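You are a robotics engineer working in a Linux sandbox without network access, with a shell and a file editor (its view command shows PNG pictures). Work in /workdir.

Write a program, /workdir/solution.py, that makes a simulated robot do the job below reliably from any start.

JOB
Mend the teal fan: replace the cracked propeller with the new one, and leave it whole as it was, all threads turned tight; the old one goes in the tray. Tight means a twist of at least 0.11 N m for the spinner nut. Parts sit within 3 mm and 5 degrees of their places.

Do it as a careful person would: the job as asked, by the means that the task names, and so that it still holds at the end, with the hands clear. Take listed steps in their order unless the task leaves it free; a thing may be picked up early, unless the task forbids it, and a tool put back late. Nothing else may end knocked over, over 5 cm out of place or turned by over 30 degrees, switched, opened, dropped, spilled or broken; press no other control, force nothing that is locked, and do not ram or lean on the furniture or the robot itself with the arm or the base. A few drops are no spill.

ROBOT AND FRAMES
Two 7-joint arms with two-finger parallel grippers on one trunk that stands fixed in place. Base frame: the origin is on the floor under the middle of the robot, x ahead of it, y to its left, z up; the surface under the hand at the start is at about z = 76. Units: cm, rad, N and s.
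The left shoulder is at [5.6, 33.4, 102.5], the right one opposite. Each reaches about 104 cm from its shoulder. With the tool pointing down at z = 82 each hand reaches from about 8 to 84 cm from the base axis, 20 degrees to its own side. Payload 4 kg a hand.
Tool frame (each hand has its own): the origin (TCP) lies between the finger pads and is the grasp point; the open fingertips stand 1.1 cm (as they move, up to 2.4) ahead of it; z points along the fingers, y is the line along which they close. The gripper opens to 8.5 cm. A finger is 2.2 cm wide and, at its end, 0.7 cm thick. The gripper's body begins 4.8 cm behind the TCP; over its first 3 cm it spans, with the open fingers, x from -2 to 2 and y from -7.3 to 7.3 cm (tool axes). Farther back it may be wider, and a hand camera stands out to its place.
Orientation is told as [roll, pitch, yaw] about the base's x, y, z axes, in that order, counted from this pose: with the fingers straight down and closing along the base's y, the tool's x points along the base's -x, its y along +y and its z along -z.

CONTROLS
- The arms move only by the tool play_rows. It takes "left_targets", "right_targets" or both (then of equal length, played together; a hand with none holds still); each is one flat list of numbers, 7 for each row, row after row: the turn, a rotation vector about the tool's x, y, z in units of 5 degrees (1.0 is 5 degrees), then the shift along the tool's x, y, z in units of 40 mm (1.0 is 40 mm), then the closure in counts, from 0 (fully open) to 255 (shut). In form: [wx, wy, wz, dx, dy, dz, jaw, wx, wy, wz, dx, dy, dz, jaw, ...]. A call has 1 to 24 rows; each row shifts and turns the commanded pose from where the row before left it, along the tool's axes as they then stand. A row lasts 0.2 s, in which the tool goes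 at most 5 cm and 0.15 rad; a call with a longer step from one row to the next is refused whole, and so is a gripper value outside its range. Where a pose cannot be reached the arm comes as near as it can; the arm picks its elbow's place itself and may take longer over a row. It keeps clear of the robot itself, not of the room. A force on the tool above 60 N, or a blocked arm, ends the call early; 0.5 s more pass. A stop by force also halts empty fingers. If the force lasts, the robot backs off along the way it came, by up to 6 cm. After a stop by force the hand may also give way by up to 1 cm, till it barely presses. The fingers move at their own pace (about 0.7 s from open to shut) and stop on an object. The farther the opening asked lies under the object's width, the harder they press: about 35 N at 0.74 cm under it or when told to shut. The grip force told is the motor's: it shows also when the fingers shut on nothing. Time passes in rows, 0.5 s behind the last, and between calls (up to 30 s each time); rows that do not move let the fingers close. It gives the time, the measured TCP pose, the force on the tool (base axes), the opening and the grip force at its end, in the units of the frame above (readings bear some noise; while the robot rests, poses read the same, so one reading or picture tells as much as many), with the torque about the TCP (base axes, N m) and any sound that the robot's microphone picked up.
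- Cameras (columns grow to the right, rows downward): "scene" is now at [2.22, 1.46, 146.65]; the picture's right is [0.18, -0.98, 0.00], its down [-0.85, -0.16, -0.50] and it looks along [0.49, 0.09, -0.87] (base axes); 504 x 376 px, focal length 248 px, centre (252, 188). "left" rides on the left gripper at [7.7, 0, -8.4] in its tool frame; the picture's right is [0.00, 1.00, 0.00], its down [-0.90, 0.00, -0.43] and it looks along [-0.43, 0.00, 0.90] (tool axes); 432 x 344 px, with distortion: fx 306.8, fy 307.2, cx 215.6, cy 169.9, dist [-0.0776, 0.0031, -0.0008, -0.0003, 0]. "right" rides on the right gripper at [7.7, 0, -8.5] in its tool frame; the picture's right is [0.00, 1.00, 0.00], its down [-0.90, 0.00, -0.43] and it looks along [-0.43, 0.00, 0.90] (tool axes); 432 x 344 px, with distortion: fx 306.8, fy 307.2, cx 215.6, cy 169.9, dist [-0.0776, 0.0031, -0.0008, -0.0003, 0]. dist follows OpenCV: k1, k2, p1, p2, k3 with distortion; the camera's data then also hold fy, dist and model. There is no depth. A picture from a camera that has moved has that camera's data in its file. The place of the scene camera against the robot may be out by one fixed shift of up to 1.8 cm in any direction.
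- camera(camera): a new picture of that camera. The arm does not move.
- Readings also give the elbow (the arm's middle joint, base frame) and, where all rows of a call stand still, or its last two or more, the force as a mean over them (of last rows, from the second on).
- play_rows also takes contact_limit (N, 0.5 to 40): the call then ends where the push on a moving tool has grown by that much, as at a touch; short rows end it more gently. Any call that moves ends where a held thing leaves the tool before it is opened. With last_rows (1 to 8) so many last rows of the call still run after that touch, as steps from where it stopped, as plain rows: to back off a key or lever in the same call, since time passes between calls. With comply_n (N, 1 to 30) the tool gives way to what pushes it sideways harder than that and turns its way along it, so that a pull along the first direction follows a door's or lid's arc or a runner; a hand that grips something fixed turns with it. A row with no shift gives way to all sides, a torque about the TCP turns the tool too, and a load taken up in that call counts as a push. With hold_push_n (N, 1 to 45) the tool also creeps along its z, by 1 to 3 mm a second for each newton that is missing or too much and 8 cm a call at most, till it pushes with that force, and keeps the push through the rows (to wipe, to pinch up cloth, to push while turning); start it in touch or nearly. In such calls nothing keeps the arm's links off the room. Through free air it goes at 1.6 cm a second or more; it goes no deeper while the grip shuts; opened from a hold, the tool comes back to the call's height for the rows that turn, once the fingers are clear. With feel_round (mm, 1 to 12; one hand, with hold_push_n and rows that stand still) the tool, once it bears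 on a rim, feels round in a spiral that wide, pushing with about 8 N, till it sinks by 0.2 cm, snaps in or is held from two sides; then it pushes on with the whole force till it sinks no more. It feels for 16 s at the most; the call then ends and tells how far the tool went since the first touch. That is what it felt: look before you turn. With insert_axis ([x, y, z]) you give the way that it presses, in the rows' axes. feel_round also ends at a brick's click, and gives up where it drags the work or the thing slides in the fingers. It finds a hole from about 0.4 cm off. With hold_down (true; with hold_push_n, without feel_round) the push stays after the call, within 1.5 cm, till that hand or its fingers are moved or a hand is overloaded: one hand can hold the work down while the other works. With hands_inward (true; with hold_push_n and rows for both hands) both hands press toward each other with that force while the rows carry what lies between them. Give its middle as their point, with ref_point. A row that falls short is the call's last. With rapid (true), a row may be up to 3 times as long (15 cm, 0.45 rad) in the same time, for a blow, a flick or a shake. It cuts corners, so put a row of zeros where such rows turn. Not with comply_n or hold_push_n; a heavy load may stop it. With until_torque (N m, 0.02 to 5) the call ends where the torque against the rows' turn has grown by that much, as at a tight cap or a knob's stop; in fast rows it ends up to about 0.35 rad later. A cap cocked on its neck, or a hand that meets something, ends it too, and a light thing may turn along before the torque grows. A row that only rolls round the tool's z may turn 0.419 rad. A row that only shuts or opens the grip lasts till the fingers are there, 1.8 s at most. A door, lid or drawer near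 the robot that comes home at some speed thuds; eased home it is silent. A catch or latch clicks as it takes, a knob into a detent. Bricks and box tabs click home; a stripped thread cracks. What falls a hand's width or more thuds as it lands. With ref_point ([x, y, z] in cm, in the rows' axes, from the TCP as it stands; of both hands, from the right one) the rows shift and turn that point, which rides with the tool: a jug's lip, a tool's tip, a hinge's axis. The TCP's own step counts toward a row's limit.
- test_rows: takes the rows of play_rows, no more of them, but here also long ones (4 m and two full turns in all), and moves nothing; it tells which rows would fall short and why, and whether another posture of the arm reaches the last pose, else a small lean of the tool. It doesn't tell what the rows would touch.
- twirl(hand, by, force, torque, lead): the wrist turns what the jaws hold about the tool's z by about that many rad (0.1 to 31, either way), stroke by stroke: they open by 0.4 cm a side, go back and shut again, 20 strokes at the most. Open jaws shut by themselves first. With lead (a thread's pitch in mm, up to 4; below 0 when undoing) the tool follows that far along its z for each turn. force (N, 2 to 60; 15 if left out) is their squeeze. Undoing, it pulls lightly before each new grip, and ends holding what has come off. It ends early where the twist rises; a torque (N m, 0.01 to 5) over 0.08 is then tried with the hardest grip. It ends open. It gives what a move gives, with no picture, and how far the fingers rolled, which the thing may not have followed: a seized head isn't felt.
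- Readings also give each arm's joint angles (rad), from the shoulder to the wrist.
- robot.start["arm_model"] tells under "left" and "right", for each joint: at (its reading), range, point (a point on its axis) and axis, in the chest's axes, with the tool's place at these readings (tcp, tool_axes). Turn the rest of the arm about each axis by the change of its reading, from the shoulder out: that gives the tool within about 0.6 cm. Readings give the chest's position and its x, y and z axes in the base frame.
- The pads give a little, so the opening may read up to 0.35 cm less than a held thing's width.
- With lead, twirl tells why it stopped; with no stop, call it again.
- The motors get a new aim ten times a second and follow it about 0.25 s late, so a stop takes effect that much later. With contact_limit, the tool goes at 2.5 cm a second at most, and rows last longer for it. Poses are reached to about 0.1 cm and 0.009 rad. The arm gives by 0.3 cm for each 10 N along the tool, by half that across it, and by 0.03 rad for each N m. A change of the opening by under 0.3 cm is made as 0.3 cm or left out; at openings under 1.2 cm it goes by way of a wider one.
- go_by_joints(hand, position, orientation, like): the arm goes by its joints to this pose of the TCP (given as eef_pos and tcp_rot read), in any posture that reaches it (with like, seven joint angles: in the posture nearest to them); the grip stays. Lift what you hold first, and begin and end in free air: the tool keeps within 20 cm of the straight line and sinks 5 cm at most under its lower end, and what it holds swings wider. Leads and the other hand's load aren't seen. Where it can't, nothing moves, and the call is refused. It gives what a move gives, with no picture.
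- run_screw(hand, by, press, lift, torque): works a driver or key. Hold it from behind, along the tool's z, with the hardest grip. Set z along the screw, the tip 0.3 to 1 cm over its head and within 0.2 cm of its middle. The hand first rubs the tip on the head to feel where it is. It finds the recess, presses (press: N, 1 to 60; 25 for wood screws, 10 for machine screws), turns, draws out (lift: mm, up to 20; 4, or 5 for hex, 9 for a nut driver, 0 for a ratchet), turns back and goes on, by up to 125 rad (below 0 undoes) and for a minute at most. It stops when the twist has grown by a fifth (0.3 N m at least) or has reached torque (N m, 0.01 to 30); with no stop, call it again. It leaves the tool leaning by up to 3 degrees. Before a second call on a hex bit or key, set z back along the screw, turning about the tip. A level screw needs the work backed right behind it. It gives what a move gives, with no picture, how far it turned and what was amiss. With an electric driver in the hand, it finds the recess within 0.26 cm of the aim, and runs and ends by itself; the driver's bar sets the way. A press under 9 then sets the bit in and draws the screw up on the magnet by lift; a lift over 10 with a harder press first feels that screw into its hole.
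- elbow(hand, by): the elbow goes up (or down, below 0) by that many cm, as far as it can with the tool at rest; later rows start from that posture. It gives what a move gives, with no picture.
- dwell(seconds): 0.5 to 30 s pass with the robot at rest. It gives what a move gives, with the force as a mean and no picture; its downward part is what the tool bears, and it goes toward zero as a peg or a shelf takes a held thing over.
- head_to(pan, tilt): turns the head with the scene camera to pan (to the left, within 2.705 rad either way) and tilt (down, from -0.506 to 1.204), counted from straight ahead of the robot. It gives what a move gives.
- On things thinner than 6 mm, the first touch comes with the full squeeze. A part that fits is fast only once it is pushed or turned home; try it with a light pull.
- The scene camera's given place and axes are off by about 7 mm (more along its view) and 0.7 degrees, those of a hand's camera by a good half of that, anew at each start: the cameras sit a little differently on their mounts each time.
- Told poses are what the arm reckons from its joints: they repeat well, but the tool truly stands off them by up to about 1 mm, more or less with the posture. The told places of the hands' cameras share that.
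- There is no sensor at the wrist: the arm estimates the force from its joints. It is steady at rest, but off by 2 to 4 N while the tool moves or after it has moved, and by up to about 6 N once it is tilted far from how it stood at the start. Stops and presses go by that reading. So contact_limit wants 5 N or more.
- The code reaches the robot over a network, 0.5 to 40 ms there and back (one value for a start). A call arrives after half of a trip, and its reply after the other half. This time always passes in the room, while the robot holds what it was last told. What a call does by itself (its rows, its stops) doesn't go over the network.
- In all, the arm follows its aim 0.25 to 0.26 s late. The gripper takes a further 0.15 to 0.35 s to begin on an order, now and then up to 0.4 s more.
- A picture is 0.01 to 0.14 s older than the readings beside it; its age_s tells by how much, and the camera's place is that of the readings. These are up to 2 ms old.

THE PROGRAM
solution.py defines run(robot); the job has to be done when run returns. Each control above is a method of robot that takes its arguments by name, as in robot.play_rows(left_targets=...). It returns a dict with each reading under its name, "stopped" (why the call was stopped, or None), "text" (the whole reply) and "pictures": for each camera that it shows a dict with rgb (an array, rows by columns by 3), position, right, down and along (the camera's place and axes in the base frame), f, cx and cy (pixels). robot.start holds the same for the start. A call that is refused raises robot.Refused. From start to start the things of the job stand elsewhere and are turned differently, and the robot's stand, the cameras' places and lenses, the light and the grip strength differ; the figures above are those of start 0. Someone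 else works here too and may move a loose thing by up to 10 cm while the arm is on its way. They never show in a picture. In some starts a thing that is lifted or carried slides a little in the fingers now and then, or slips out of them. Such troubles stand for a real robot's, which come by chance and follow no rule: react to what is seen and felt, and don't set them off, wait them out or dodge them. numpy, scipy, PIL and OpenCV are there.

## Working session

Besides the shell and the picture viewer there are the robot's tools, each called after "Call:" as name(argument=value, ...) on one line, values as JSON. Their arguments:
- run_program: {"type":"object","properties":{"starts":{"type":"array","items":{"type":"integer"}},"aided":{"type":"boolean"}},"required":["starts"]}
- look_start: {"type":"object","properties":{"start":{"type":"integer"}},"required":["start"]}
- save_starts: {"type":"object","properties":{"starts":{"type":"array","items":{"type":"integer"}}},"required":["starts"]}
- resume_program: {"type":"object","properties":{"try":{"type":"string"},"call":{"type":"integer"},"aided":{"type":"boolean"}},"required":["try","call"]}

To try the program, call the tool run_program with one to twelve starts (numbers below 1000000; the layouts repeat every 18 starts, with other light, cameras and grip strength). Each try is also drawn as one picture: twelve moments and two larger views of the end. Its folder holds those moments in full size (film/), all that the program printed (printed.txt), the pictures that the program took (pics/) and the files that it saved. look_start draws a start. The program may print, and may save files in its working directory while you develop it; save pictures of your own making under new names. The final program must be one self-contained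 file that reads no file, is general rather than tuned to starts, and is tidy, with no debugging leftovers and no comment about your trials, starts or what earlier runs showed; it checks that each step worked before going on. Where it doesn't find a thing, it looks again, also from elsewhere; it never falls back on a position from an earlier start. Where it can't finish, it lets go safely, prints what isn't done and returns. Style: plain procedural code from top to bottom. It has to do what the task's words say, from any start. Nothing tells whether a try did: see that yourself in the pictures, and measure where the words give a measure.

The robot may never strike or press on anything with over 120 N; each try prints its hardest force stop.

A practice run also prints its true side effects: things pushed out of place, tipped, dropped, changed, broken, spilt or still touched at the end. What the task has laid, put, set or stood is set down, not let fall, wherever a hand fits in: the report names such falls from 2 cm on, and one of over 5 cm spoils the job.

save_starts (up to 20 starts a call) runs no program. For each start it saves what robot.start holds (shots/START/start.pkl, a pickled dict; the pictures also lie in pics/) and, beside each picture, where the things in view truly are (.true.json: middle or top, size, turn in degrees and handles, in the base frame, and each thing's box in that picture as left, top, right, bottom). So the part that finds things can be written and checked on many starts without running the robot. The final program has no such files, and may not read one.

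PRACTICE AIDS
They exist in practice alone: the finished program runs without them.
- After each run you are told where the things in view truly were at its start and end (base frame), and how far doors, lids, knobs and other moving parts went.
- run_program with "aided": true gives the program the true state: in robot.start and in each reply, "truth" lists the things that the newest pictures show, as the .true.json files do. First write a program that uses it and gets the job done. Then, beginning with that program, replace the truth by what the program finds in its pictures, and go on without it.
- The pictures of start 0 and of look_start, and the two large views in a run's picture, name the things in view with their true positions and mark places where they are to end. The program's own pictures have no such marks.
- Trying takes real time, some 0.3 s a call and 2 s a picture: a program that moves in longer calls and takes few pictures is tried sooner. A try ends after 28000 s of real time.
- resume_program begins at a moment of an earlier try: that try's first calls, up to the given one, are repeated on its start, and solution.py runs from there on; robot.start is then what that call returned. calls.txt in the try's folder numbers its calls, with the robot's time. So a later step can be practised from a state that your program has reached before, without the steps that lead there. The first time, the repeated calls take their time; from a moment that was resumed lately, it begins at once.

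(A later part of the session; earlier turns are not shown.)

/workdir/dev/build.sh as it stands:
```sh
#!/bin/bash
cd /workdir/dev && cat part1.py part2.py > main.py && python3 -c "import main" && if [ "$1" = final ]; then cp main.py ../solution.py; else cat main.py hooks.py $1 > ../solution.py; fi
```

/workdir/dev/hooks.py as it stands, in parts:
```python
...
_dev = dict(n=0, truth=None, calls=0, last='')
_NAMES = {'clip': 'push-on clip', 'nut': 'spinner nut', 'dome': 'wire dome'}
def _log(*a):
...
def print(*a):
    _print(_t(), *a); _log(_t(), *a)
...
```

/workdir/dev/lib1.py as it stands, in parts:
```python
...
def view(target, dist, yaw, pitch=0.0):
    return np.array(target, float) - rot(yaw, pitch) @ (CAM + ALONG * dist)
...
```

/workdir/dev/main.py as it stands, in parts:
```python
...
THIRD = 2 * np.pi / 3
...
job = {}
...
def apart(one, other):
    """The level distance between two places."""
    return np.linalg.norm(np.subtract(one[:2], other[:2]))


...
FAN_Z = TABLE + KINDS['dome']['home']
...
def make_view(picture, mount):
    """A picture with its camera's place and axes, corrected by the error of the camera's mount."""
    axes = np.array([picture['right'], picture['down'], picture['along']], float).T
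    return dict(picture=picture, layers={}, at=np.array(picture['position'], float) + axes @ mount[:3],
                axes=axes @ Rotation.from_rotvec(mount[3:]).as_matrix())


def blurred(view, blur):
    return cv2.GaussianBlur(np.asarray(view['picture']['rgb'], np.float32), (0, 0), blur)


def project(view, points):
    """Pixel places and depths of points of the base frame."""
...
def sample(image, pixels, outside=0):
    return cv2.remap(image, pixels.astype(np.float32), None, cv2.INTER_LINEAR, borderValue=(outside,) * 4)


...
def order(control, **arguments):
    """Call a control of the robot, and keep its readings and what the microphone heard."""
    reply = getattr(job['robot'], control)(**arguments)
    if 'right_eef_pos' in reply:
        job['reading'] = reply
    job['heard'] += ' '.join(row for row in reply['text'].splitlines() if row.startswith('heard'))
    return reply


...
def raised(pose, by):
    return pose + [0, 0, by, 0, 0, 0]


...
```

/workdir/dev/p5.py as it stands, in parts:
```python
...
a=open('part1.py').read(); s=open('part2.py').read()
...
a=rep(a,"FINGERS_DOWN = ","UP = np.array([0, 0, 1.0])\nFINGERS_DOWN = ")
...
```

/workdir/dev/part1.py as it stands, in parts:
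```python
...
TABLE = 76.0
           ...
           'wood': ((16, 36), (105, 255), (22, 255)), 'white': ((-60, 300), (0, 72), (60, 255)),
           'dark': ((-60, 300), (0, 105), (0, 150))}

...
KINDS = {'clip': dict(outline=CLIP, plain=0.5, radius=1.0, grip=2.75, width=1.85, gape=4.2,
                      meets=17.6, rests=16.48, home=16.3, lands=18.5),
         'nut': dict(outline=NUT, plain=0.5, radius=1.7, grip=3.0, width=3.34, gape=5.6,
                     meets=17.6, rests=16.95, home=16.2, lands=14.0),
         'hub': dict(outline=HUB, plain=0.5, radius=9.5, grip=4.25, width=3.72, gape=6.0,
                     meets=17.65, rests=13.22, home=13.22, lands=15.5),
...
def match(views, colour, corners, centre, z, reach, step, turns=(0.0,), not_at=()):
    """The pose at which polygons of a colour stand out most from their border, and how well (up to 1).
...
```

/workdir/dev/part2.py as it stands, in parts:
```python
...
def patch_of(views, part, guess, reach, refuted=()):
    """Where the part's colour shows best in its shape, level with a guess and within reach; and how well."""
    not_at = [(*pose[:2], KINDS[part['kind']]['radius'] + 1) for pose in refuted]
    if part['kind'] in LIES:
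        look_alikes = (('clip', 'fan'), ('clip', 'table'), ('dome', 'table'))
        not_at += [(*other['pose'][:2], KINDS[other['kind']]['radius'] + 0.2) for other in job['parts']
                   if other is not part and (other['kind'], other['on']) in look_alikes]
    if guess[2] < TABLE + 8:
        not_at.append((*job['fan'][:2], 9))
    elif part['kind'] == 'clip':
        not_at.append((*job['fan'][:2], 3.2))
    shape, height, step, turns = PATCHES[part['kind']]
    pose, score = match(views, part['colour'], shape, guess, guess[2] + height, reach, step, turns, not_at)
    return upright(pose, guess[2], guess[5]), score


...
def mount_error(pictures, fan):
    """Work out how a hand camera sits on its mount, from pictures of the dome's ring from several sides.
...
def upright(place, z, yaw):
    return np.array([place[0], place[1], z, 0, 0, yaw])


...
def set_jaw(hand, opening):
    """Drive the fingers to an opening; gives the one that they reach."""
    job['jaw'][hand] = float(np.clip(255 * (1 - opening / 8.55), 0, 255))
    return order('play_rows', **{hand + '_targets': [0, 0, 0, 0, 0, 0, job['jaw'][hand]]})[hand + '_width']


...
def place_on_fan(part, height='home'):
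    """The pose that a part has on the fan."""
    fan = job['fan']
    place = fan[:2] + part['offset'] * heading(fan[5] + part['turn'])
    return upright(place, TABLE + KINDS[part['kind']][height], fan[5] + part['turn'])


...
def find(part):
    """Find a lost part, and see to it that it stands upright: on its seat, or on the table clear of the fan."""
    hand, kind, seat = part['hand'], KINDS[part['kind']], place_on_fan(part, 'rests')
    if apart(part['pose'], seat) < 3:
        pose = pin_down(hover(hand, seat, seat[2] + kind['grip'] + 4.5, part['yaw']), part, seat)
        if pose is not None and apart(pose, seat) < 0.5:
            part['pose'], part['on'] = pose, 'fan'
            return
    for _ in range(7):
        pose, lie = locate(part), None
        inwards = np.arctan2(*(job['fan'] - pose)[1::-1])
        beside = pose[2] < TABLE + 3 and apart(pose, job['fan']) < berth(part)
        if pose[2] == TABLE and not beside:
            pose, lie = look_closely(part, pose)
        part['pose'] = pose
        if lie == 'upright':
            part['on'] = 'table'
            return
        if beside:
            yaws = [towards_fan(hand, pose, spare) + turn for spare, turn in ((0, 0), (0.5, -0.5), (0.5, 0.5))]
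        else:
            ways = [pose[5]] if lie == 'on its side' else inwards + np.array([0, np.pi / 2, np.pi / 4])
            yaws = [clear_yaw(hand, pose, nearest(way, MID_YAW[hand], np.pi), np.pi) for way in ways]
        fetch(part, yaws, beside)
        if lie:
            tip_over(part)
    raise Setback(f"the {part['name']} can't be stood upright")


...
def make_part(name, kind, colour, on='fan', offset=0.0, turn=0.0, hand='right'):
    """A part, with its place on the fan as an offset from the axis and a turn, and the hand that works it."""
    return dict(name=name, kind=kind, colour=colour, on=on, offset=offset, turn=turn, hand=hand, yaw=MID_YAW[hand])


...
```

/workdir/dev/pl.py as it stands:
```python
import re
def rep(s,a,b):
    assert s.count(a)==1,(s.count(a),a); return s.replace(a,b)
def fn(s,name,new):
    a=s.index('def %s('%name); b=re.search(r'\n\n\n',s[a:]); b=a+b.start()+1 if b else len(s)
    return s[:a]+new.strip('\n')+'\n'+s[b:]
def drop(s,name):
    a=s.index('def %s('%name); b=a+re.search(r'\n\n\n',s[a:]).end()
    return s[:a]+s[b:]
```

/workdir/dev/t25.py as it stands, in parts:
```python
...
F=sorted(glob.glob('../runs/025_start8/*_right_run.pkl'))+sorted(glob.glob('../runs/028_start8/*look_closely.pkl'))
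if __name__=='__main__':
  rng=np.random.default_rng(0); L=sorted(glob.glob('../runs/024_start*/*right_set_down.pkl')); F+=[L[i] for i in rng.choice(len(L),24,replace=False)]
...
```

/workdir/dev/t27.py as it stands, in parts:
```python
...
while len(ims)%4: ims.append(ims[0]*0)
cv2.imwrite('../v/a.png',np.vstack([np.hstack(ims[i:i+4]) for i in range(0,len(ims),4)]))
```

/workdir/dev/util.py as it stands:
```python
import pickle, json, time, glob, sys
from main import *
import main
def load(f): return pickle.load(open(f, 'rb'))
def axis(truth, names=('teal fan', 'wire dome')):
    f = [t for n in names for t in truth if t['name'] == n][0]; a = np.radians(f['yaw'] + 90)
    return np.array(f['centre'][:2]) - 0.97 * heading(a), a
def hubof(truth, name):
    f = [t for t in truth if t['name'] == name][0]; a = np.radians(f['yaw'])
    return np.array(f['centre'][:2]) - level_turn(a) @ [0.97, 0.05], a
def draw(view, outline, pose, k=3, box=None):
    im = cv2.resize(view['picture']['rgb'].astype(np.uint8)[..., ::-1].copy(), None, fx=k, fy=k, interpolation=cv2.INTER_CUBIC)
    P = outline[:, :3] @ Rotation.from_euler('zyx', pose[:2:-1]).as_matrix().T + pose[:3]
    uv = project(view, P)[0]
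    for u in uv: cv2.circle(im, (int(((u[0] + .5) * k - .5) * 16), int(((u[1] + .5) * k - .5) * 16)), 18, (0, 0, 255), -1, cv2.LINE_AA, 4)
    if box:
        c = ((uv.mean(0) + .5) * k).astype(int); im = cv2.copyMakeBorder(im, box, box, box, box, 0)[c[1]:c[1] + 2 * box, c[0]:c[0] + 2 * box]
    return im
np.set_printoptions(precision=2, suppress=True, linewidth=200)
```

View /workdir/v/a.png

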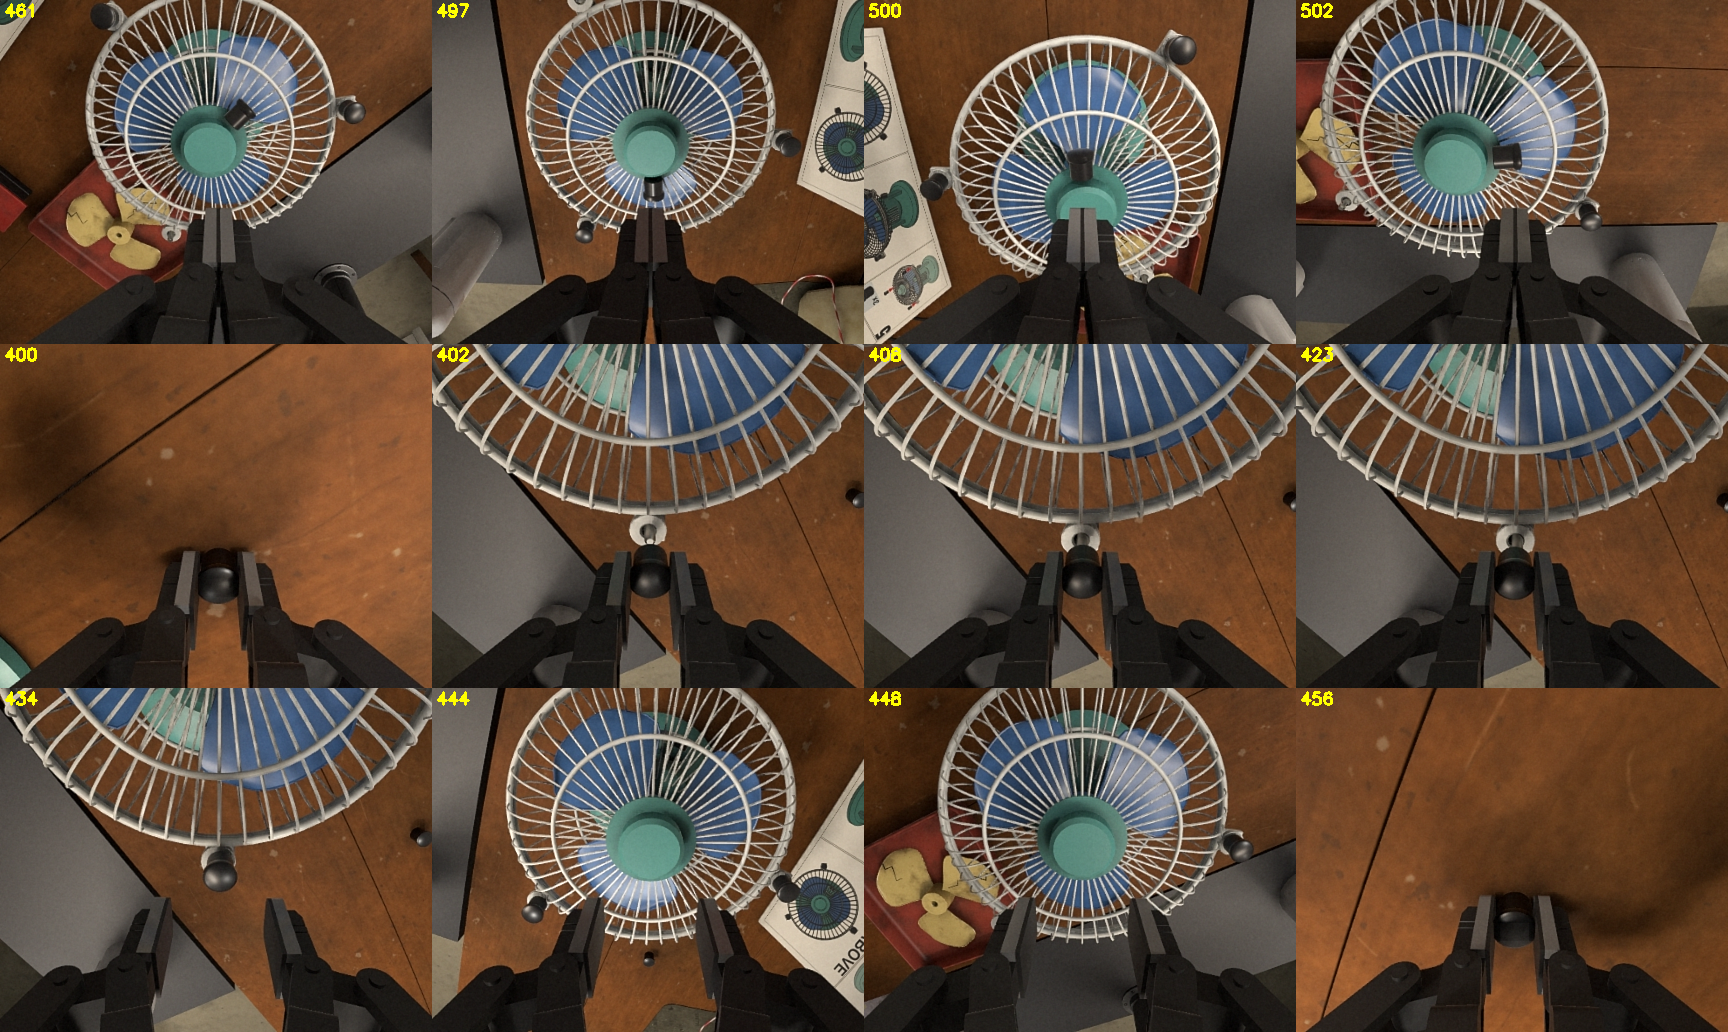

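```bash
cd /workdir/dev; cat >> util.py <<'EOF'
def pic(d, n):
    f = glob.glob(f'/workdir/runs/{d}/pics/{n:03d}_*.json')[0]; p = json.load(open(f))
    p['rgb'] = cv2.imread(f[:-4] + 'png')[..., ::-1].copy(); return p
def calib(d, fan):
    ns = sorted(int(f.split('/')[-1].split('_')[0]) for f in glob.glob(f'/workdir/runs/{d}/pics/*_right.json'))[1:7]
    P = [pic(d, n) for n in ns]; return mount_error(P, upright(fan, FAN_Z, 0))
EOF
cat > t30.py <<'EOF'
from util import *
d='035_start83'; mount,fan,_=calib(d,(38.2,-7.2)); print(mount,fan,_)
part=make_part('c','clip','dark'); job.update(fan=fan,parts=[])
t=np.array([38.4,-10.7,96.4])
for ns in ([461],[497],[500,502],[586,588],[500],[502]):
    views=[make_view(pic(d,n),mount) for n in ns]
    for rise in np.arange(-1.5,2.6,.5):
        p,s=patch_of(views,part,upright(t,94.5+rise,0),3); print(ns,rise,p[:3],round(float(s),2))
ims=[]
for n in (461,497,500,502):
    v=make_view(pic(d,n),mount); hsv=cv2.cvtColor(blurred(v,.8)/255,cv2.COLOR_RGB2HSV)*[1,255,255]
    m=(hsv[...,1]<105)&(hsv[...,2]<150); ims.append(np.uint8(m)*255)
    u=project(v,t[None])[0][0].astype(int); print(n,u,np.round(hsv[u[1]-8:u[1]+9:4,u[0]-8:u[0]+9:4].reshape(-1,3).T))
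cv2.imwrite('../v/a.png',np.hstack(ims))
EOF
python3 t30.py
```

```text
[-0.07 -0.17 -1.3  -0.   -0.   -0.01] [38.14 -7.2  91.78  0.    0.    0.  ] 0.032700677600999484
[461] -1.5 [ 39.  -10.7  93. ] 0.28
[461] -1.0 [ 39.   -10.85  93.5 ] 0.27
[461] -0.5 [ 39.15 -10.85  94.  ] 0.28
[461] 0.0 [ 39.15 -10.85  94.5 ] 0.28
[461] 0.5 [ 39.3  -10.85  95.  ] 0.28
[461] 1.0 [ 39.3  -10.85  95.5 ] 0.28
[461] 1.5 [ 39.45 -11.    96.  ] 0.29
[461] 2.0 [ 39.45 -11.    96.5 ] 0.29
[461] 2.5 [ 39.75 -11.    97.  ] 0.3
[497] -1.5 [ 38.4  -12.35  93.  ] 0.58
[497] -1.0 [ 38.4  -12.05  93.5 ] 0.58
[497] -0.5 [ 38.4  -11.75  94.  ] 0.59
[497] 0.0 [ 38.4  -11.45  94.5 ] 0.6
[497] 0.5 [ 38.4  -11.15  95.  ] 0.6
[497] 1.0 [ 38.4  -10.85  95.5 ] 0.6
[497] 1.5 [ 38.4  -10.55  96.  ] 0.6
[497] 2.0 [ 38.4 -10.4  96.5] 0.59
[497] 2.5 [ 38.4 -10.4  97. ] 0.37
[500, 502] -1.5 [ 37.2 -11.   93. ] 0.2
[500, 502] -1.0 [ 37.5  -10.85  93.5 ] 0.22
[500, 502] -0.5 [ 37.8  -10.85  94.  ] 0.26
[500, 502] 0.0 [ 37.95 -10.85  94.5 ] 0.27
[500, 502] 0.5 [ 38.25 -10.85  95.  ] 0.28
[500, 502] 1.0 [ 38.4  -10.85  95.5 ] 0.28
[500, 502] 1.5 [ 38.7  -10.85  96.  ] 0.3
[500, 502] 2.0 [ 38.85 -11.    96.5 ] 0.28
[500, 502] 2.5 [ 39.15 -11.3   97.  ] 0.24
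[586, 588] -1.5 [ 39.15 -11.15  93.  ] 0.26
[586, 588] -1.0 [ 39.3  -11.15  93.5 ] 0.26
[586, 588] -0.5 [ 39.45 -11.3   94.  ] 0.25
[586, 588] 0.0 [ 39.15 -11.3   94.5 ] 0.26
[586, 588] 0.5 [ 38.25 -11.15  95.  ] 0.25
[586, 588] 1.0 [ 38.4  -11.15  95.5 ] 0.25
[586, 588] 1.5 [ 38.25 -11.15  96.  ] 0.25
[586, 588] 2.0 [ 38.85 -11.15  96.5 ] 0.26
[586, 588] 2.5 [ 39.  -11.3  97. ] 0.25
[500] -1.5 [ 35.4 -11.6  93. ] 0.24
[500] -1.0 [ 35.55 -11.6   93.5 ] 0.24
[500] -0.5 [ 41.4 -11.6  94. ] 0.24
[500] 0.0 [ 41.4 -11.9  94.5] 0.27
[500] 0.5 [ 41.4  -12.05  95.  ] 0.29
[500] 1.0 [35.4 -8.9 95.5] 0.3
[500] 1.5 [ 41.25 -12.5   96.  ] 0.31
[500] 2.0 [35.55 -9.2  96.5 ] 0.3
[500] 2.5 [35.85 -9.65 97.  ] 0.31
[502] -1.5 [ 37.2 -11.   93. ] 0.37
[502] -1.0 [ 37.5 -11.   93.5] 0.37
[502] -0.5 [ 37.8 -11.   94. ] 0.38
[502] 0.0 [ 37.95 -10.85  94.5 ] 0.37
[502] 0.5 [ 38.25 -10.85  95.  ] 0.38
[502] 1.0 [ 38.4  -10.85  95.5 ] 0.38
[502] 1.5 [ 38.7  -10.85  96.  ] 0.4
[502] 2.0 [ 39.   -10.85  96.5 ] 0.37
[502] 2.5 [ 39.15 -10.85  97.  ] 0.38
461 [238 114] [[216. 217.  51.  24.  42. 203.  39.  30.  25.  33.  40.  43.  30.  21.  28.  40.  17.  31.  28.  28.  79.  17.  29.  24. 135.]
 [ 98.  68.  29.  34.  26.  23.  45.  37.  32.  30.  39.  39.  35.  40.  43.  33.  32.  41.  31.  43.  26.  34.  33.  45.  26.]
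 [ 92.  66.  33.  33.  36.  59.  35.  36.  31.  36.  36.  38.  38.  51.  45.  37.  40.  51. 115.  48.  36.  52. 109.  44.  83.]]
497 [221 185] [[163. 161. 163. 162. 159.  75. 150. 137. 140.  52. 241.  29.  33.  34. 338. 232.  32.  42.  19.   0.  21.  36.  30.  22.  16.]
 [100. 109. 110. 146.  79.  29.  65.  87.  58.  13.  10.  31.  12.  30.   2.  24.  30.  15.  36.  12.  10.  26.  13.  32.  33.]
 [ 60.  57.  51.  25.  29.  33.  18.  13.  14.  45.  51.  78. 140.  44.  60.  64.  75. 146.  42.  60.  41.  68. 154.  42.  45.]]
500 [216 164] [[356.   8.  21.  16.  34.  33.  32.  31.  29.  34.  39.  24.  14.  33.  33.  29.  23.  19.  22.  22.  46.  39.  30.  23.  21.]
 [ 15.  25.  38.  30.  30.  39.  35.  33.  28.  30.  39.  43.  32.  28.  31.  34.  39.  37.  31.  35.  30.  33.  29.  29.  27.]
 [ 37.  35.  36.  45.  42.  38.  35.  34.  40.  40.  42.  42.  37.  56.  44.  44.  41.  38.  58.  45.  43.  42.  38.  55.  45.]]
502 [210 155] [[ 42.  69.  35.  53.  45.  41.  25.  30.  31.  27.  32.  16.  27.  43.  20.  31.  23.  31.  30.  34.  28.  33.  32.  32.  28.]
 [ 28.  10.  26.  26.  34.  33.  40.  34.  38.  30.  37.  36.  39.  27.  31.  38.  42.  40.  34.  42.  30.  30.  31.  32.  38.]
 [ 42.  39.  36.  35.  33.  37.  36.  36.  35.  31.  38.  38.  41.  37.  30.  44.  47.  50.  52.  32. 143. 142. 139. 129.  51.]]
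```

View /workdir/v/a.png

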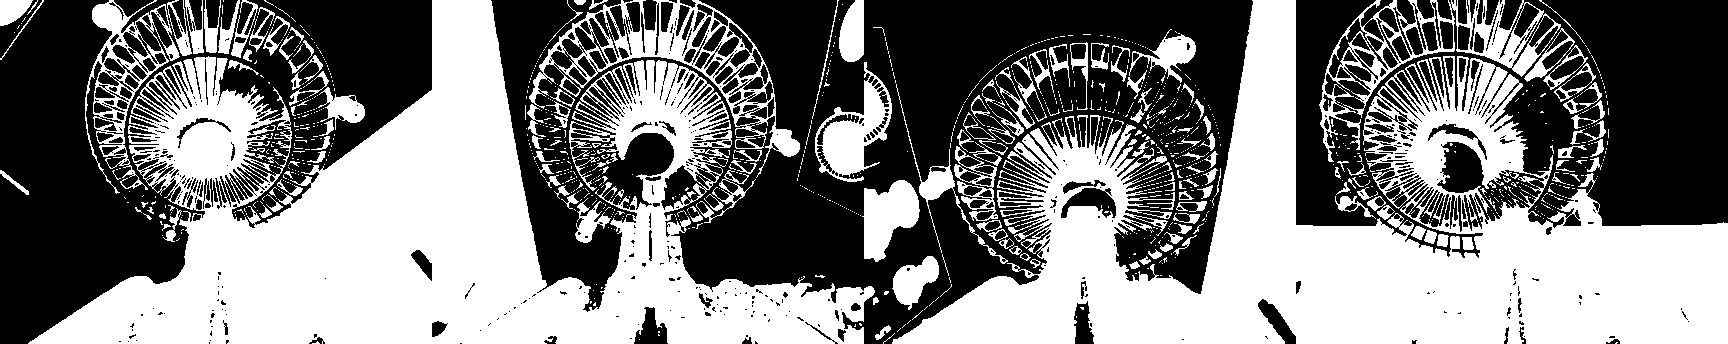

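```bash
cd /workdir/dev; cat > t31.py <<'EOF'
from util import *
import main,re,os
from multiprocessing import Pool
def mask(mode,view):
    hsv = cv2.cvtColor(blurred(view, 0.8) / 255, cv2.COLOR_RGB2HSV) * [1, 255, 255]
    H,S,V=hsv[...,0],hsv[...,1],hsv[...,2]
    A=np.float32((S<105)&(V<150))
    if mode==0: return A
    if mode==1: return np.float32((S<105)&(V<80))
    if mode==2: return np.float32(A*np.clip((150-V)/80,0,1))
    if mode==3: return np.float32(((S<105)&(V<75))|((S<50)&(V<110)))
    if mode==4:
        rgb=cv2.morphologyEx(blurred(view,0.8),cv2.MORPH_OPEN,np.ones((7,7),np.uint8))
        hsv = cv2.cvtColor(rgb / 255, cv2.COLOR_RGB2HSV) * [1, 255, 255]
        return np.float32((hsv[...,1]<105)&(hsv[...,2]<80))
    if mode==5: return np.float32((S<105)&(V<100))
    if mode==6:
        B=np.float32((S<105)&(V<80)); return cv2.morphologyEx(cv2.morphologyEx(B,cv2.MORPH_OPEN,np.ones((4,4),np.uint8)),cv2.MORPH_CLOSE,np.ones((11,11),np.uint8))
MODES=[0,1,2,3,5,6]
def cm(mode):
    def colour_map(view, colour, centre, z, reach, step):
        shifts = np.arange(-reach, reach + step / 2, step)
        x, y = np.meshgrid(centre[0] + shifts, centre[1] + shifts, indexing='ij')
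        places = np.stack([x, y, np.full_like(x, z)], -1)
        if ('m',mode) not in view:
            shows=mask(mode,view)
            for finger in view.get('fingers') or (): cv2.fillConvexPoly(shows, finger, 0)
            view['m',mode]=shows
        return sample(view['m',mode], project(view, places)[0]), places
    return colour_map
def V(f):
    D=load(f); v=make_view(D['pic'],D['mount']); v['fingers']=D['fingers']; return D,v
part=make_part('c','clip','dark')
def ev(name,views,fan,clips,t):
    job.update(fan=fan,parts=[]); on=t[2]>85; line_=f'{name} {np.round(t-[*fan[:2],76],1)}'; out=[]
    for k in MODES:
        main.colour_map=cm(k)
        g=upright(t,94.5 if on else 76,0); Z=np.arange(-3 if on else 0,4.6,.6) if len(views)>1 else [0]
        p,s=max((patch_of(views,part,raised(g,z),1.5) for z in Z),key=lambda x:x[1])
        f=max(patch_of(views,part,raised(upright(fan if on else t,g[2],0),z),14 if on else 6,clips)[1] for z in Z)
        line_+=f' | {s:.2f} {f:.2f}'; out.append((s,f))
    return line_,on,out
def one(c):
    d,a,b=c; DV=[V(a),V(b)]; D=DV[-1][0]
    if not D['truth']: return
    tool=np.array(D['r']['right_eef_pos']); clips=[np.array(t['centre']) for t in D['truth'] if t['name']=='push-on clip']
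    near=[c for c in clips if apart(c,tool)<3]
    if not near or abs(apart(near[0],D['fan'])-12.7)<.4 and near[0][2]>85: return
    return ev(d[8:]+' '+os.path.basename(a)[:3],[v for _,v in DV],D['fan'],clips,near[0])
if __name__=='__main__':
    cases=[]
    for d in sorted(glob.glob('../runs/0[23]*')):
        F=sorted(glob.glob(d+'/*_right_locate.pkl'))
        for a,b in zip(F,F[1:]):
            if int(os.path.basename(b)[:3])-int(os.path.basename(a)[:3])==1:
                A,B=load(a),load(b)
                if 'fingers' in A and apart(A['r']['right_eef_pos'],B['r']['right_eef_pos'])<.6: cases.append((d,a,b))
    print(len(cases))
    R=[r for r in Pool(8).map(one,cases) if r]
    d='035_start83'; mount,fan,_=calib(d,(38.2,-7.2))
    for ns in ([500,502],[586,588],[461],[497]):
        R.append(ev(f'83 {ns}',[make_view(pic(d,n),mount) for n in ns],fan,np.array([(38.4,-10.7),(50.8,-7.8),(31.3,-17.9)]),np.array([38.4,-10.7,96.4])))
    for on in (True,False):
        for r in R:
            if r[1]==on: print(r[0])
EOF
nproc; timeout 550 python3 t31.py
```

```text
2
613
028_start8 005 [ 0.2 -8.4 20.1] | 0.69 0.37 | 0.42 0.37 | 0.55 0.30 | 0.54 0.36 | 0.52 0.37 | 0.41 0.37
028_start8 018 [ 5.1 -3.5 20.2] | 0.64 0.35 | 0.55 0.34 | 0.61 0.31 | 0.62 0.37 | 0.62 0.37 | 0.56 0.36
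028_start8 296 [-2.6 -7.  20.1] | 0.79 0.44 | 0.72 0.36 | 0.75 0.31 | 0.75 0.34 | 0.74 0.36 | 0.79 0.38
029_start8 772 [-2.8 -8.  20.1] | 0.77 0.42 | 0.56 0.36 | 0.67 0.36 | 0.64 0.36 | 0.65 0.36 | 0.56 0.36
029_start8 906 [ 3.3 -5.6 20.2] | 0.66 0.49 | 0.53 0.38 | 0.64 0.38 | 0.65 0.38 | 0.70 0.38 | 0.43 0.54
83 [500, 502] [ 0.3 -3.5 20.4] | 0.29 0.44 | 0.65 0.41 | 0.52 0.37 | 0.63 0.36 | 0.61 0.41 | 0.69 0.38
83 [586, 588] [ 0.3 -3.5 20.4] | 0.26 0.42 | 0.64 0.40 | 0.48 0.36 | 0.62 0.38 | 0.58 0.36 | 0.77 0.40
83 [461] [ 0.3 -3.5 20.4] | 0.28 0.53 | 0.65 0.63 | 0.50 0.49 | 0.73 0.52 | 0.59 0.47 | 0.66 0.74
83 [497] [ 0.3 -3.5 20.4] | 0.60 0.59 | 0.58 0.59 | 0.64 0.48 | 0.70 0.49 | 0.67 0.49 | 0.65 0.67
028_start8 007 [ 18.5 -23.8   0.9] | 0.65 0.10 | 0.36 0.07 | 0.50 0.08 | 0.44 0.07 | 0.47 0.09 | 0.31 0.02
028_start8 008 [ 18.5 -23.8   0.9] | 0.66 0.07 | 0.36 0.06 | 0.51 0.06 | 0.45 0.06 | 0.49 0.07 | 0.30 0.03
028_start8 020 [ 16.5 -29.9   0.9] | 0.65 0.35 | 0.37 0.11 | 0.50 0.19 | 0.46 0.11 | 0.47 0.18 | 0.30 0.03
028_start8 021 [ 16.5 -29.9   0.9] | 0.64 0.33 | 0.34 0.10 | 0.48 0.15 | 0.43 0.10 | 0.45 0.12 | 0.28 0.03
028_start8 040 [-10.2 -11.2   0.9] | 0.66 0.32 | 0.35 0.26 | 0.49 0.20 | 0.43 0.25 | 0.44 0.25 | 0.29 0.24
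028_start8 062 [-10.2 -11.2   0.9] | 0.69 0.36 | 0.39 0.29 | 0.53 0.24 | 0.48 0.27 | 0.49 0.29 | 0.33 0.28
028_start8 076 [-10.2 -11.2   0.9] | 0.68 0.23 | 0.36 0.26 | 0.50 0.20 | 0.45 0.26 | 0.47 0.26 | 0.30 0.30
028_start8 094 [-10.2 -11.2   0.9] | 0.64 0.24 | 0.34 0.30 | 0.47 0.25 | 0.42 0.30 | 0.42 0.30 | 0.27 0.30
028_start8 109 [-10.2 -11.2   0.9] | 0.68 0.32 | 0.37 0.29 | 0.51 0.24 | 0.45 0.29 | 0.48 0.28 | 0.31 0.31
028_start8 123 [-10.2 -11.2   0.9] | 0.63 0.27 | 0.33 0.30 | 0.46 0.23 | 0.41 0.29 | 0.43 0.29 | 0.26 0.34
028_start8 157 [-10.2 -11.2   0.9] | 0.65 0.26 | 0.34 0.30 | 0.48 0.24 | 0.43 0.30 | 0.43 0.30 | 0.28 0.30
028_start8 200 [-10.2 -11.2   0.9] | 0.69 0.40 | 0.39 0.29 | 0.53 0.25 | 0.47 0.29 | 0.48 0.29 | 0.33 0.28
028_start8 221 [-10.2 -11.2   0.9] | 0.67 0.27 | 0.35 0.29 | 0.49 0.23 | 0.43 0.29 | 0.46 0.29 | 0.27 0.29
028_start8 237 [-10.2 -11.2   0.9] | 0.63 0.33 | 0.33 0.26 | 0.47 0.21 | 0.42 0.25 | 0.43 0.26 | 0.25 0.26
028_start8 250 [-10.2 -11.2   0.9] | 0.66 0.35 | 0.38 0.30 | 0.50 0.25 | 0.47 0.30 | 0.47 0.30 | 0.29 0.30
028_start8 264 [-10.2 -11.2   0.9] | 0.65 0.30 | 0.33 0.28 | 0.48 0.23 | 0.43 0.28 | 0.43 0.28 | 0.27 0.29
028_start8 277 [-10.2 -11.2   0.9] | 0.67 0.40 | 0.37 0.32 | 0.51 0.27 | 0.46 0.31 | 0.47 0.31 | 0.31 0.31
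028_start8 283 [13.3 -9.3  0.9] | 0.74 0.16 | 0.49 0.07 | 0.60 0.12 | 0.55 0.08 | 0.56 0.11 | 0.44 0.01
028_start8 285 [ 18.4 -23.8   0.9] | 0.69 0.11 | 0.39 0.11 | 0.52 0.09 | 0.48 0.11 | 0.49 0.10 | 0.34 0.09
028_start8 286 [ 18.4 -23.8   0.9] | 0.68 0.12 | 0.40 0.09 | 0.53 0.08 | 0.49 0.09 | 0.50 0.09 | 0.34 0.07
028_start8 298 [ 16.9 -29.6   0.9] | 0.76 0.34 | 0.60 0.11 | 0.68 0.15 | 0.66 0.11 | 0.69 0.12 | 0.48 0.01
028_start8 299 [ 16.9 -29.6   0.9] | 0.74 0.33 | 0.57 0.11 | 0.66 0.14 | 0.65 0.10 | 0.67 0.12 | 0.45 0.02
029_start8 037 [  5.2 -25.2   0.9] | 0.72 0.21 | 0.60 0.19 | 0.70 0.19 | 0.71 0.17 | 0.73 0.19 | 0.52 0.06
029_start8 042 [ 15.9 -30.    0.9] | 0.71 0.33 | 0.69 0.14 | 0.70 0.19 | 0.70 0.15 | 0.71 0.18 | 0.63 0.08
029_start8 047 [ 16.2 -30.9   0.9] | 0.65 0.36 | 0.40 0.09 | 0.51 0.20 | 0.47 0.09 | 0.49 0.13 | 0.36 0.00
029_start8 064 [  5.3 -11.9   0.9] | 0.69 0.15 | 0.44 0.07 | 0.55 0.10 | 0.51 0.08 | 0.53 0.09 | 0.41 0.00
029_start8 066 [ 18.5 -23.9   0.9] | 0.71 0.00 | 0.48 0.00 | 0.59 0.00 | 0.54 0.00 | 0.57 0.00 | 0.44 0.00
029_start8 067 [ 18.5 -23.9   0.9] | 0.69 0.05 | 0.45 0.05 | 0.56 0.05 | 0.52 0.07 | 0.54 0.06 | 0.41 0.02
029_start8 774 [ 16.6 -29.9   0.9] | 0.66 0.37 | 0.43 0.17 | 0.54 0.25 | 0.50 0.22 | 0.53 0.23 | 0.41 0.12
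029_start8 775 [ 16.6 -29.9   0.9] | 0.64 0.37 | 0.40 0.12 | 0.51 0.18 | 0.47 0.14 | 0.49 0.14 | 0.37 0.08
029_start8 792 [-3.9 11.2  0.9] | 0.71 0.41 | 0.57 0.28 | 0.65 0.30 | 0.64 0.36 | 0.63 0.33 | 0.46 0.25
029_start8 804 [-3.9 11.2  0.9] | 0.74 0.39 | 0.61 0.26 | 0.69 0.31 | 0.69 0.31 | 0.67 0.34 | 0.52 0.24
029_start8 816 [-3.9 11.2  0.9] | 0.74 0.41 | 0.61 0.28 | 0.68 0.30 | 0.67 0.33 | 0.67 0.28 | 0.48 0.23
029_start8 828 [-3.9 11.2  0.9] | 0.74 0.40 | 0.62 0.29 | 0.69 0.34 | 0.70 0.35 | 0.68 0.42 | 0.53 0.25
029_start8 840 [-3.9 11.2  0.9] | 0.74 0.41 | 0.60 0.23 | 0.67 0.28 | 0.65 0.26 | 0.64 0.28 | 0.52 0.19
029_start8 852 [-3.9 11.2  0.9] | 0.73 0.40 | 0.61 0.30 | 0.68 0.33 | 0.69 0.35 | 0.67 0.39 | 0.51 0.27
029_start8 864 [-3.9 11.2  0.9] | 0.73 0.41 | 0.60 0.27 | 0.67 0.30 | 0.65 0.31 | 0.64 0.28 | 0.52 0.22
029_start8 876 [-3.9 11.2  0.9] | 0.74 0.43 | 0.59 0.30 | 0.67 0.30 | 0.64 0.29 | 0.64 0.32 | 0.49 0.23
029_start8 888 [-3.9 11.2  0.9] | 0.74 0.40 | 0.62 0.27 | 0.69 0.32 | 0.68 0.31 | 0.67 0.31 | 0.53 0.22
029_start8 900 [-3.9 11.2  0.9] | 0.74 0.43 | 0.60 0.29 | 0.67 0.31 | 0.67 0.34 | 0.65 0.29 | 0.50 0.24
029_start8 911 [ 16.  -28.1   0.9] | 0.64 0.33 | 0.46 0.11 | 0.58 0.16 | 0.56 0.10 | 0.58 0.12 | 0.36 0.00
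029_start8 916 [ 16.  -29.6   0.9] | 0.71 0.35 | 0.67 0.11 | 0.70 0.19 | 0.69 0.10 | 0.71 0.12 | 0.63 0.00
029_start8 921 [ 16.3 -30.4   0.9] | 0.63 0.37 | 0.37 0.09 | 0.49 0.15 | 0.45 0.09 | 0.47 0.10 | 0.33 0.00
033_start61 145 [25.2 -6.7  0.9] | 0.80 0.51 | 0.59 0.10 | 0.69 0.27 | 0.68 0.29 | 0.68 0.37 | 0.52 0.08
033_start61 150 [ 19.6 -28.5   0.9] | 0.64 0.36 | 0.54 0.03 | 0.61 0.25 | 0.58 0.02 | 0.63 0.40 | 0.50 0.00
033_start61 155 [ 19.5 -28.6   0.9] | 0.72 0.37 | 0.71 0.02 | 0.72 0.25 | 0.71 0.02 | 0.72 0.42 | 0.70 0.00
033_start61 160 [ 19.3 -28.8   0.9] | 0.76 0.37 | 0.49 0.04 | 0.61 0.28 | 0.57 0.03 | 0.58 0.33 | 0.47 0.02
033_start64 088 [  7.3 -17.8   0.9] | 0.87 0.02 | 0.63 0.05 | 0.76 0.03 | 0.73 0.04 | 0.74 0.04 | 0.57 0.02
033_start64 090 [ 18.1 -30.    0.9] | 0.85 0.50 | 0.62 0.41 | 0.73 0.46 | 0.72 0.46 | 0.71 0.46 | 0.57 0.32
033_start64 091 [ 18.1 -30.    0.9] | 0.84 0.30 | 0.58 0.25 | 0.70 0.28 | 0.68 0.28 | 0.67 0.29 | 0.53 0.18
```

```bash
cd /workdir/dev; cat > t32.py <<'EOF'
import t31
from t31 import *
BOX=[(105,150),(60,105),(70,95),(55,120),(80,90),(65,85)]
def mask(mode,view):
    hsv = cv2.cvtColor(blurred(view, 0.8) / 255, cv2.COLOR_RGB2HSV) * [1, 255, 255]
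    return np.float32((hsv[...,1]<BOX[mode][0])&(hsv[...,2]<BOX[mode][1]))
t31.mask=mask; t31.MODES[:]=range(6)
print(BOX)
for d,n in (('028_start8',5),('028_start8',18),('028_start8',296),('029_start8',772),('029_start8',906)):
    print(one(('../runs/'+d,*[glob.glob(f'../runs/{d}/{k:03d}_*.pkl')[0] for k in (n,n+1)]))[0])
d='035_start83'; mount,fan,_=calib(d,(38.2,-7.2))
for ns in ([500,502],[586,588],[461],[497]):
    print(ev(f'83 {ns}',[make_view(pic(d,n),mount) for n in ns],fan,np.array([(38.4,-10.7),(50.8,-7.8),(31.3,-17.9)]),np.array([38.4,-10.7,96.4]))[0])
# clips on their posts, under many lights
for d in sorted(glob.glob('../runs/030_start*')):
    F=sorted(glob.glob(d+'/*_right_measure_fan.pkl'))[-2:]; DV=[V(f) for f in F]; D=DV[-1][0]
    clips=[place_on_fan(make_part('c','clip','dark',offset=12.7,turn=t))[:3]+[0,0,1] for t in (0,THIRD,-THIRD) if not job.update(fan=D['fan'])]
    print(ev(d[8:],[v for _,v in DV],D['fan'],clips,clips[2])[0])
EOF
timeout 550 python3 t32.py
```

```text
[(105, 150), (60, 105), (70, 95), (55, 120), (80, 90), (65, 85)]
028_start8 005 [ 0.2 -8.4 20.1] | 0.69 0.37 | 0.50 0.27 | 0.47 0.33 | 0.53 0.39 | 0.46 0.37 | 0.42 0.31
028_start8 018 [ 5.1 -3.5 20.2] | 0.64 0.35 | 0.57 0.33 | 0.57 0.33 | 0.58 0.37 | 0.57 0.36 | 0.53 0.32
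028_start8 296 [-2.6 -7.  20.1] | 0.79 0.44 | 0.72 0.23 | 0.74 0.37 | 0.72 0.39 | 0.74 0.35 | 0.71 0.26
029_start8 772 [-2.8 -8.  20.1] | 0.77 0.42 | 0.60 0.35 | 0.58 0.34 | 0.61 0.35 | 0.58 0.34 | 0.55 0.32
029_start8 906 [ 3.3 -5.6 20.2] | 0.66 0.49 | 0.61 0.38 | 0.60 0.38 | 0.62 0.38 | 0.57 0.38 | 0.50 0.38
83 [500, 502] [ 0.3 -3.5 20.4] | 0.29 0.44 | 0.67 0.33 | 0.66 0.35 | 0.67 0.37 | 0.66 0.37 | 0.69 0.39
83 [586, 588] [ 0.3 -3.5 20.4] | 0.26 0.42 | 0.67 0.37 | 0.66 0.34 | 0.64 0.36 | 0.65 0.36 | 0.66 0.38
83 [461] [ 0.3 -3.5 20.4] | 0.28 0.53 | 0.78 0.43 | 0.74 0.49 | 0.81 0.48 | 0.72 0.61 | 0.72 0.51
83 [497] [ 0.3 -3.5 20.4] | 0.60 0.59 | 0.71 0.49 | 0.67 0.52 | 0.72 0.48 | 0.64 0.50 | 0.62 0.60
030_start17 [-8.4 -9.5 17.3] | 0.49 0.45 | 0.51 0.33 | 0.54 0.30 | 0.46 0.32 | 0.57 0.32 | 0.57 0.30
030_start43 [ -7.3 -10.4  17.3] | 0.27 0.48 | 0.27 0.42 | 0.34 0.47 | 0.23 0.35 | 0.35 0.46 | 0.31 0.49
030_start47 [ -7.8 -10.   17.3] | 0.36 0.43 | 0.47 0.33 | 0.48 0.34 | 0.44 0.39 | 0.49 0.38 | 0.49 0.31
030_start48 [ -4.2 -12.   17.3] | 0.34 0.37 | 0.26 0.38 | 0.32 0.41 | 0.29 0.42 | 0.32 0.41 | 0.33 0.37
030_start49 [ -5.6 -11.4  17.3] | 0.33 0.30 | 0.29 0.28 | 0.30 0.28 | 0.28 0.29 | 0.30 0.29 | 0.31 0.27
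030_start50 [-8.9 -9.  17.3] | 0.43 0.48 | 0.44 0.46 | 0.45 0.48 | 0.39 0.48 | 0.45 0.48 | 0.51 0.50
030_start51 [ -6.1 -11.1  17.3] | 0.27 0.53 | 0.12 0.31 | 0.21 0.31 | 0.08 0.34 | 0.27 0.29 | 0.15 0.31
030_start52 [ -2.7 -12.4  17.3] | 0.32 0.46 | 0.30 0.40 | 0.31 0.42 | 0.30 0.37 | 0.31 0.39 | 0.30 0.39
030_start53 [-9.4 -8.5 17.3] | 0.46 0.40 | 0.48 0.28 | 0.52 0.34 | 0.44 0.36 | 0.53 0.32 | 0.50 0.28
030_start54 [ -5.7 -11.3  17.3] | 0.25 0.48 | 0.25 0.50 | 0.32 0.57 | 0.23 0.50 | 0.35 0.54 | 0.31 0.38
030_start55 [ -5.8 -11.3  17.3] | 0.27 0.46 | 0.28 0.33 | 0.29 0.36 | 0.27 0.32 | 0.31 0.38 | 0.30 0.37
030_start56 [ -6.  -11.2  17.3] | 0.32 0.49 | 0.25 0.49 | 0.27 0.50 | 0.28 0.49 | 0.28 0.50 | 0.27 0.45
```

```bash
cd /workdir/dev; cat > p11.py <<'EOF'
from pl import *
s=open('part1.py').read()
s=rep(s,"""           'dark': ((-60, 300), (0, 105), (0, 150))}""","""           'dark': ((-60, 300), (0, 105), (0, 150)), 'black': ((-60, 300), (0, 60), (0, 105))}""")
open('part1.py','w').write(s)
s=open('part2.py').read()
s=rep(s,"""    pose, score = match(views, part['colour'], shape, guess, guess[2] + height, reach, step, turns, not_at)
""","""    # A clip's sheen needs the wide range of its colour, but among shaded wires only its black stands out.
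    colours = [part['colour']] + ['black'] * (part['kind'] == 'clip' and guess[2] > TABLE + 8)
    sightings = [match(views, colour, shape, guess, guess[2] + height, reach, step, turns, not_at)
                 for colour in colours]
    pose, score = max(sightings, key=lambda seen: seen[1])
""")
s=rep(s,"""    hand, kind, seat = part['hand'], KINDS[part['kind']], place_on_fan(part, 'rests')
""","""    hand, kind, seat = part['hand'], KINDS[part['kind']], place_on_fan(part, 'rests')
    set_jaw(hand, kind['gape'])
""")
open('part2.py','w').write(s)
EOF
python3 p11.py && ./build.sh
```

```text
(no output)
```

Call:
run_program(starts=[83], aided=true)

```text
start 83: the program crashed; ended at 1015 s after 302 calls; force stops 0; side effects: none; picture: runs/036_start83/film.png
truly, at the start (base frame, cm): teal fan middle [39.1, -7.2, 84.8], turned -93.0 degrees; new propeller middle [37.7, -43.1, 77.5], turned 40.0 degrees; wire dome middle [39.1, -7.2, 94.5], turned -93.0 degrees; spinner nut middle [38.2, -7.1, 93.4], turned -93.0 degrees; push-on clip middle [50.9, -7.8, 93.3], turned -93.0 degrees; push-on clip middle [32.4, 4.2, 93.3], turned -93.0 degrees; push-on clip middle [31.3, -17.8, 93.3], turned -93.0 degrees; cracked propeller middle [38.1, -8.1, 90.7], turned -93.0 degrees; tray top [32.4, 19.5, 76.4], turned -92.0 degrees; tray middle [32.4, 19.5, 77.7], turned -92.0 degrees; test block lid middle [52.2, 30.0, 79.0], turned to -0.0 degrees (shut 0.0, open 100.0); teal fan leaflet middle [71.8, 0.2, 89.3], turned -90.0 degrees; quick-connect test block middle [53.0, 30.0, 78.1], turned -90.0 degrees
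truly, at the end (base frame, cm): teal fan middle [39.1, -7.2, 84.8], turned -93.0 degrees; new propeller middle [39.1, -6.8, 90.7], turned 22.0 degrees; wire dome middle [39.2, -7.2, 94.5], turned -93.0 degrees; push-on clip middle [42.2, -29.7, 76.9], turned -93.0 degrees; push-on clip middle [48.4, -34.1, 76.9], turned -93.0 degrees; push-on clip middle [35.6, -29.1, 76.9], turned -138.0 degrees; cracked propeller middle [32.6, 18.5, 77.9], turned -93.0 degrees; tray top [32.4, 19.5, 76.4], turned -92.0 degrees; red motor lead middle [70.5, -44.7, 83.2]; new white capacitor middle [48.1, 53.7, 76.9], turned -70.0 degrees; test block lid middle [52.2, 30.0, 79.0], turned to -0.0 degrees (shut 0.0, open 100.0); new black capacitor middle [55.3, 56.9, 76.9], turned -20.0 degrees; quick-connect test block middle [53.0, 30.0, 78.1], turned -90.0 degrees; fan head middle [77.0, -45.4, 86.1], turned to 0.1 degrees (shut 0.0, open 35.0); capacitor meter middle [58.0, 65.0, 78.3], turned -90.0 degrees; teal fan leaflet middle [71.8, 0.2, 89.3], turned -90.0 degrees
truly, parts that move: test block lid turns from 0 (shut) to 100 (open) degrees: -0 at the start, -0 to -0 on the way, -0 at the end; fan head turns from 0 (shut) to 35 (open) degrees: 0.1 at the start, 0.1 to 0.1 on the way, 0.1 at the end; fan rotor turns from 0 (shut) to 360 (open) degrees: -0 at the start, -0 to -0 on the way, -0 at the end
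Traceback (most recent call last):
  File "solution.py", line 1334, in run
    if not persist(step, *parts):
           ~~~~~~~^^^^^^^^^^^^^^
  File "solution.py", line 1421, in persist
    return _persist(step, *parts)
  File "solution.py", line 1291, in persist
    step(*parts)
    ~~~~^^^^^^^^
  File "solution.py", line 1249, in click_on
    fit_on_fan(clip)
    ~~~~~~~~~~^^^^^^
  File "solution.py", line 1120, in fit_on_fan
    pick_up('right', part)
    ~~~~~~~^^^^^^^^^^^^^^^
  File "solution.py", line 920, in pick_up
    if not reach_for(hand, part, yaw):
           ~~~~~~~~~^^^^^^^^^^^^^^^^^
  File "solution.py", line 888, in reach_for
    seen = pin_down(view, part, pose) if part['on'] == 'fan' else spot(view, part, pose, 8)
                                                                  ~~~~^^^^^^^^^^^^^^^^^^^^^
  File "solution.py", line 361, in spot
    return next((pose for pose in poses if pose is not None), None)
  File "solution.py", line 361, in <genexpr>
    return next((pose for pose in poses if pose is not None), None)
                                  ^^^^^
  File "solution.py", line 360, in <genexpr>
    poses = (pin_down(view, part, rough) for rough in likely_poses(view, part, guess, reach))
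                                                      ~~~~~~~~~~~~^^^^^^^^^^^^^^^^^^^^^^^^^^
  File "solution.py", line 351, in likely_poses
    pose, score = patch_of([view], part, guess, reach, refuted)
                  ~~~~~~~~^^^^^^^^^^^^^^^^^^^^^^^^^^^^^^^^^^^^^
  File "solution.py", line 1429, in patch_of
    p, s = _patch_of(views, part, *a)
           ~~~~~~~~~^^^^^^^^^^^^^^^^^
  File "solution.py", line 340, in patch_of
    colours = [part['colour']] + ['black'] * (part['kind'] == 'clip' and guess[2] > TABLE + 8)
                                 ~~~~~~~~~~^~~~~~~~~~~~~~~~~~~~~~~~~~~~~~~~~~~~~~~~~~~~~~~~~~~
TypeError: can't multiply sequence by non-int of type 'numpy.bool'
```

```bash
cd /workdir/dev; python3 - <<'EOF'
from pl import *
s=open('part2.py').read()
s=rep(s,"""    # A clip's sheen needs the wide range of its colour, but among shaded wires only its black stands out.
    colours = [part['colour']] + ['black'] * (part['kind'] == 'clip' and guess[2] > TABLE + 8)
""","")
s=rep(s,"""    not_at = [(*pose[:2], KINDS[part['kind']]['radius'] + 1) for pose in refuted]
""","""    colours, not_at = [part['colour']], [(*pose[:2], KINDS[part['kind']]['radius'] + 1) for pose in refuted]
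""")
s=rep(s,"""        not_at.append((*job['fan'][:2], 3.2))
""","""        not_at.append((*job['fan'][:2], 3.2))
        colours.append('black')  # shaded wires are dark too
""")
open('part2.py','w').write(s)
EOF
./build.sh; python3 t30.py | grep -E "^\[500, 502\]"; ls ../runs/036_start83/*.state | tail -3; python3 - <<'EOF'
import glob
d='/workdir/runs/035_start83'
calls=[l.split() for l in open(d+'/calls.txt') if l[0].isdigit()]
cams=[c for c in calls if c[-1]=='camera']
pics=sorted(f for f in glob.glob(d+'/pics/*.png') if not f.split('/')[-1].startswith('000'))
print(len(cams),len(pics))
for c,p in zip(cams,pics):
    if p.split('/')[-1][:3] in('452','456','461'): print(c,p)
EOF
sed -n 405,420p ../runs/035_start83/calls.txt
```

```text
[500, 502] -1.5 [ 37.95 -10.4   93.  ] 0.39
[500, 502] -1.0 [ 38.25 -10.4   93.5 ] 0.49
[500, 502] -0.5 [ 38.4 -10.4  94. ] 0.57
[500, 502] 0.0 [ 38.25 -10.7   94.5 ] 0.63
[500, 502] 0.5 [ 38.4 -10.7  95. ] 0.68
[500, 502] 1.0 [ 38.4 -10.7  95.5] 0.68
[500, 502] 1.5 [ 38.55 -10.85  96.  ] 0.64
[500, 502] 2.0 [ 38.7 -11.   96.5] 0.51
[500, 502] 2.5 [ 38.7  -11.45  97.  ] 0.4
../runs/036_start83/job_56.state
../runs/036_start83/job_75.state
../runs/036_start83/job_93.state
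257 257
['402', '1203.7', 's', 'camera'] /workdir/runs/035_start83/pics/452_right.png
['406', '1209.0', 's', 'camera'] /workdir/runs/035_start83/pics/456_right.png
['411', '1221.4', 's', 'camera'] /workdir/runs/035_start83/pics/461_right.png
405 1209.0 s play_rows
406 1209.0 s camera
407 1213.3 s play_rows
408 1214.8 s dwell
409 1220.1 s play_rows
410 1221.4 s play_rows
411 1221.4 s camera
412 1224.2 s play_rows
413 1224.2 s camera
414 1228.5 s play_rows
415 1228.5 s camera
416 1234.3 s go_by_joints
417 1235.8 s play_rows
418 1235.8 s camera
419 1240.2 s play_rows
420 1240.2 s camera
```

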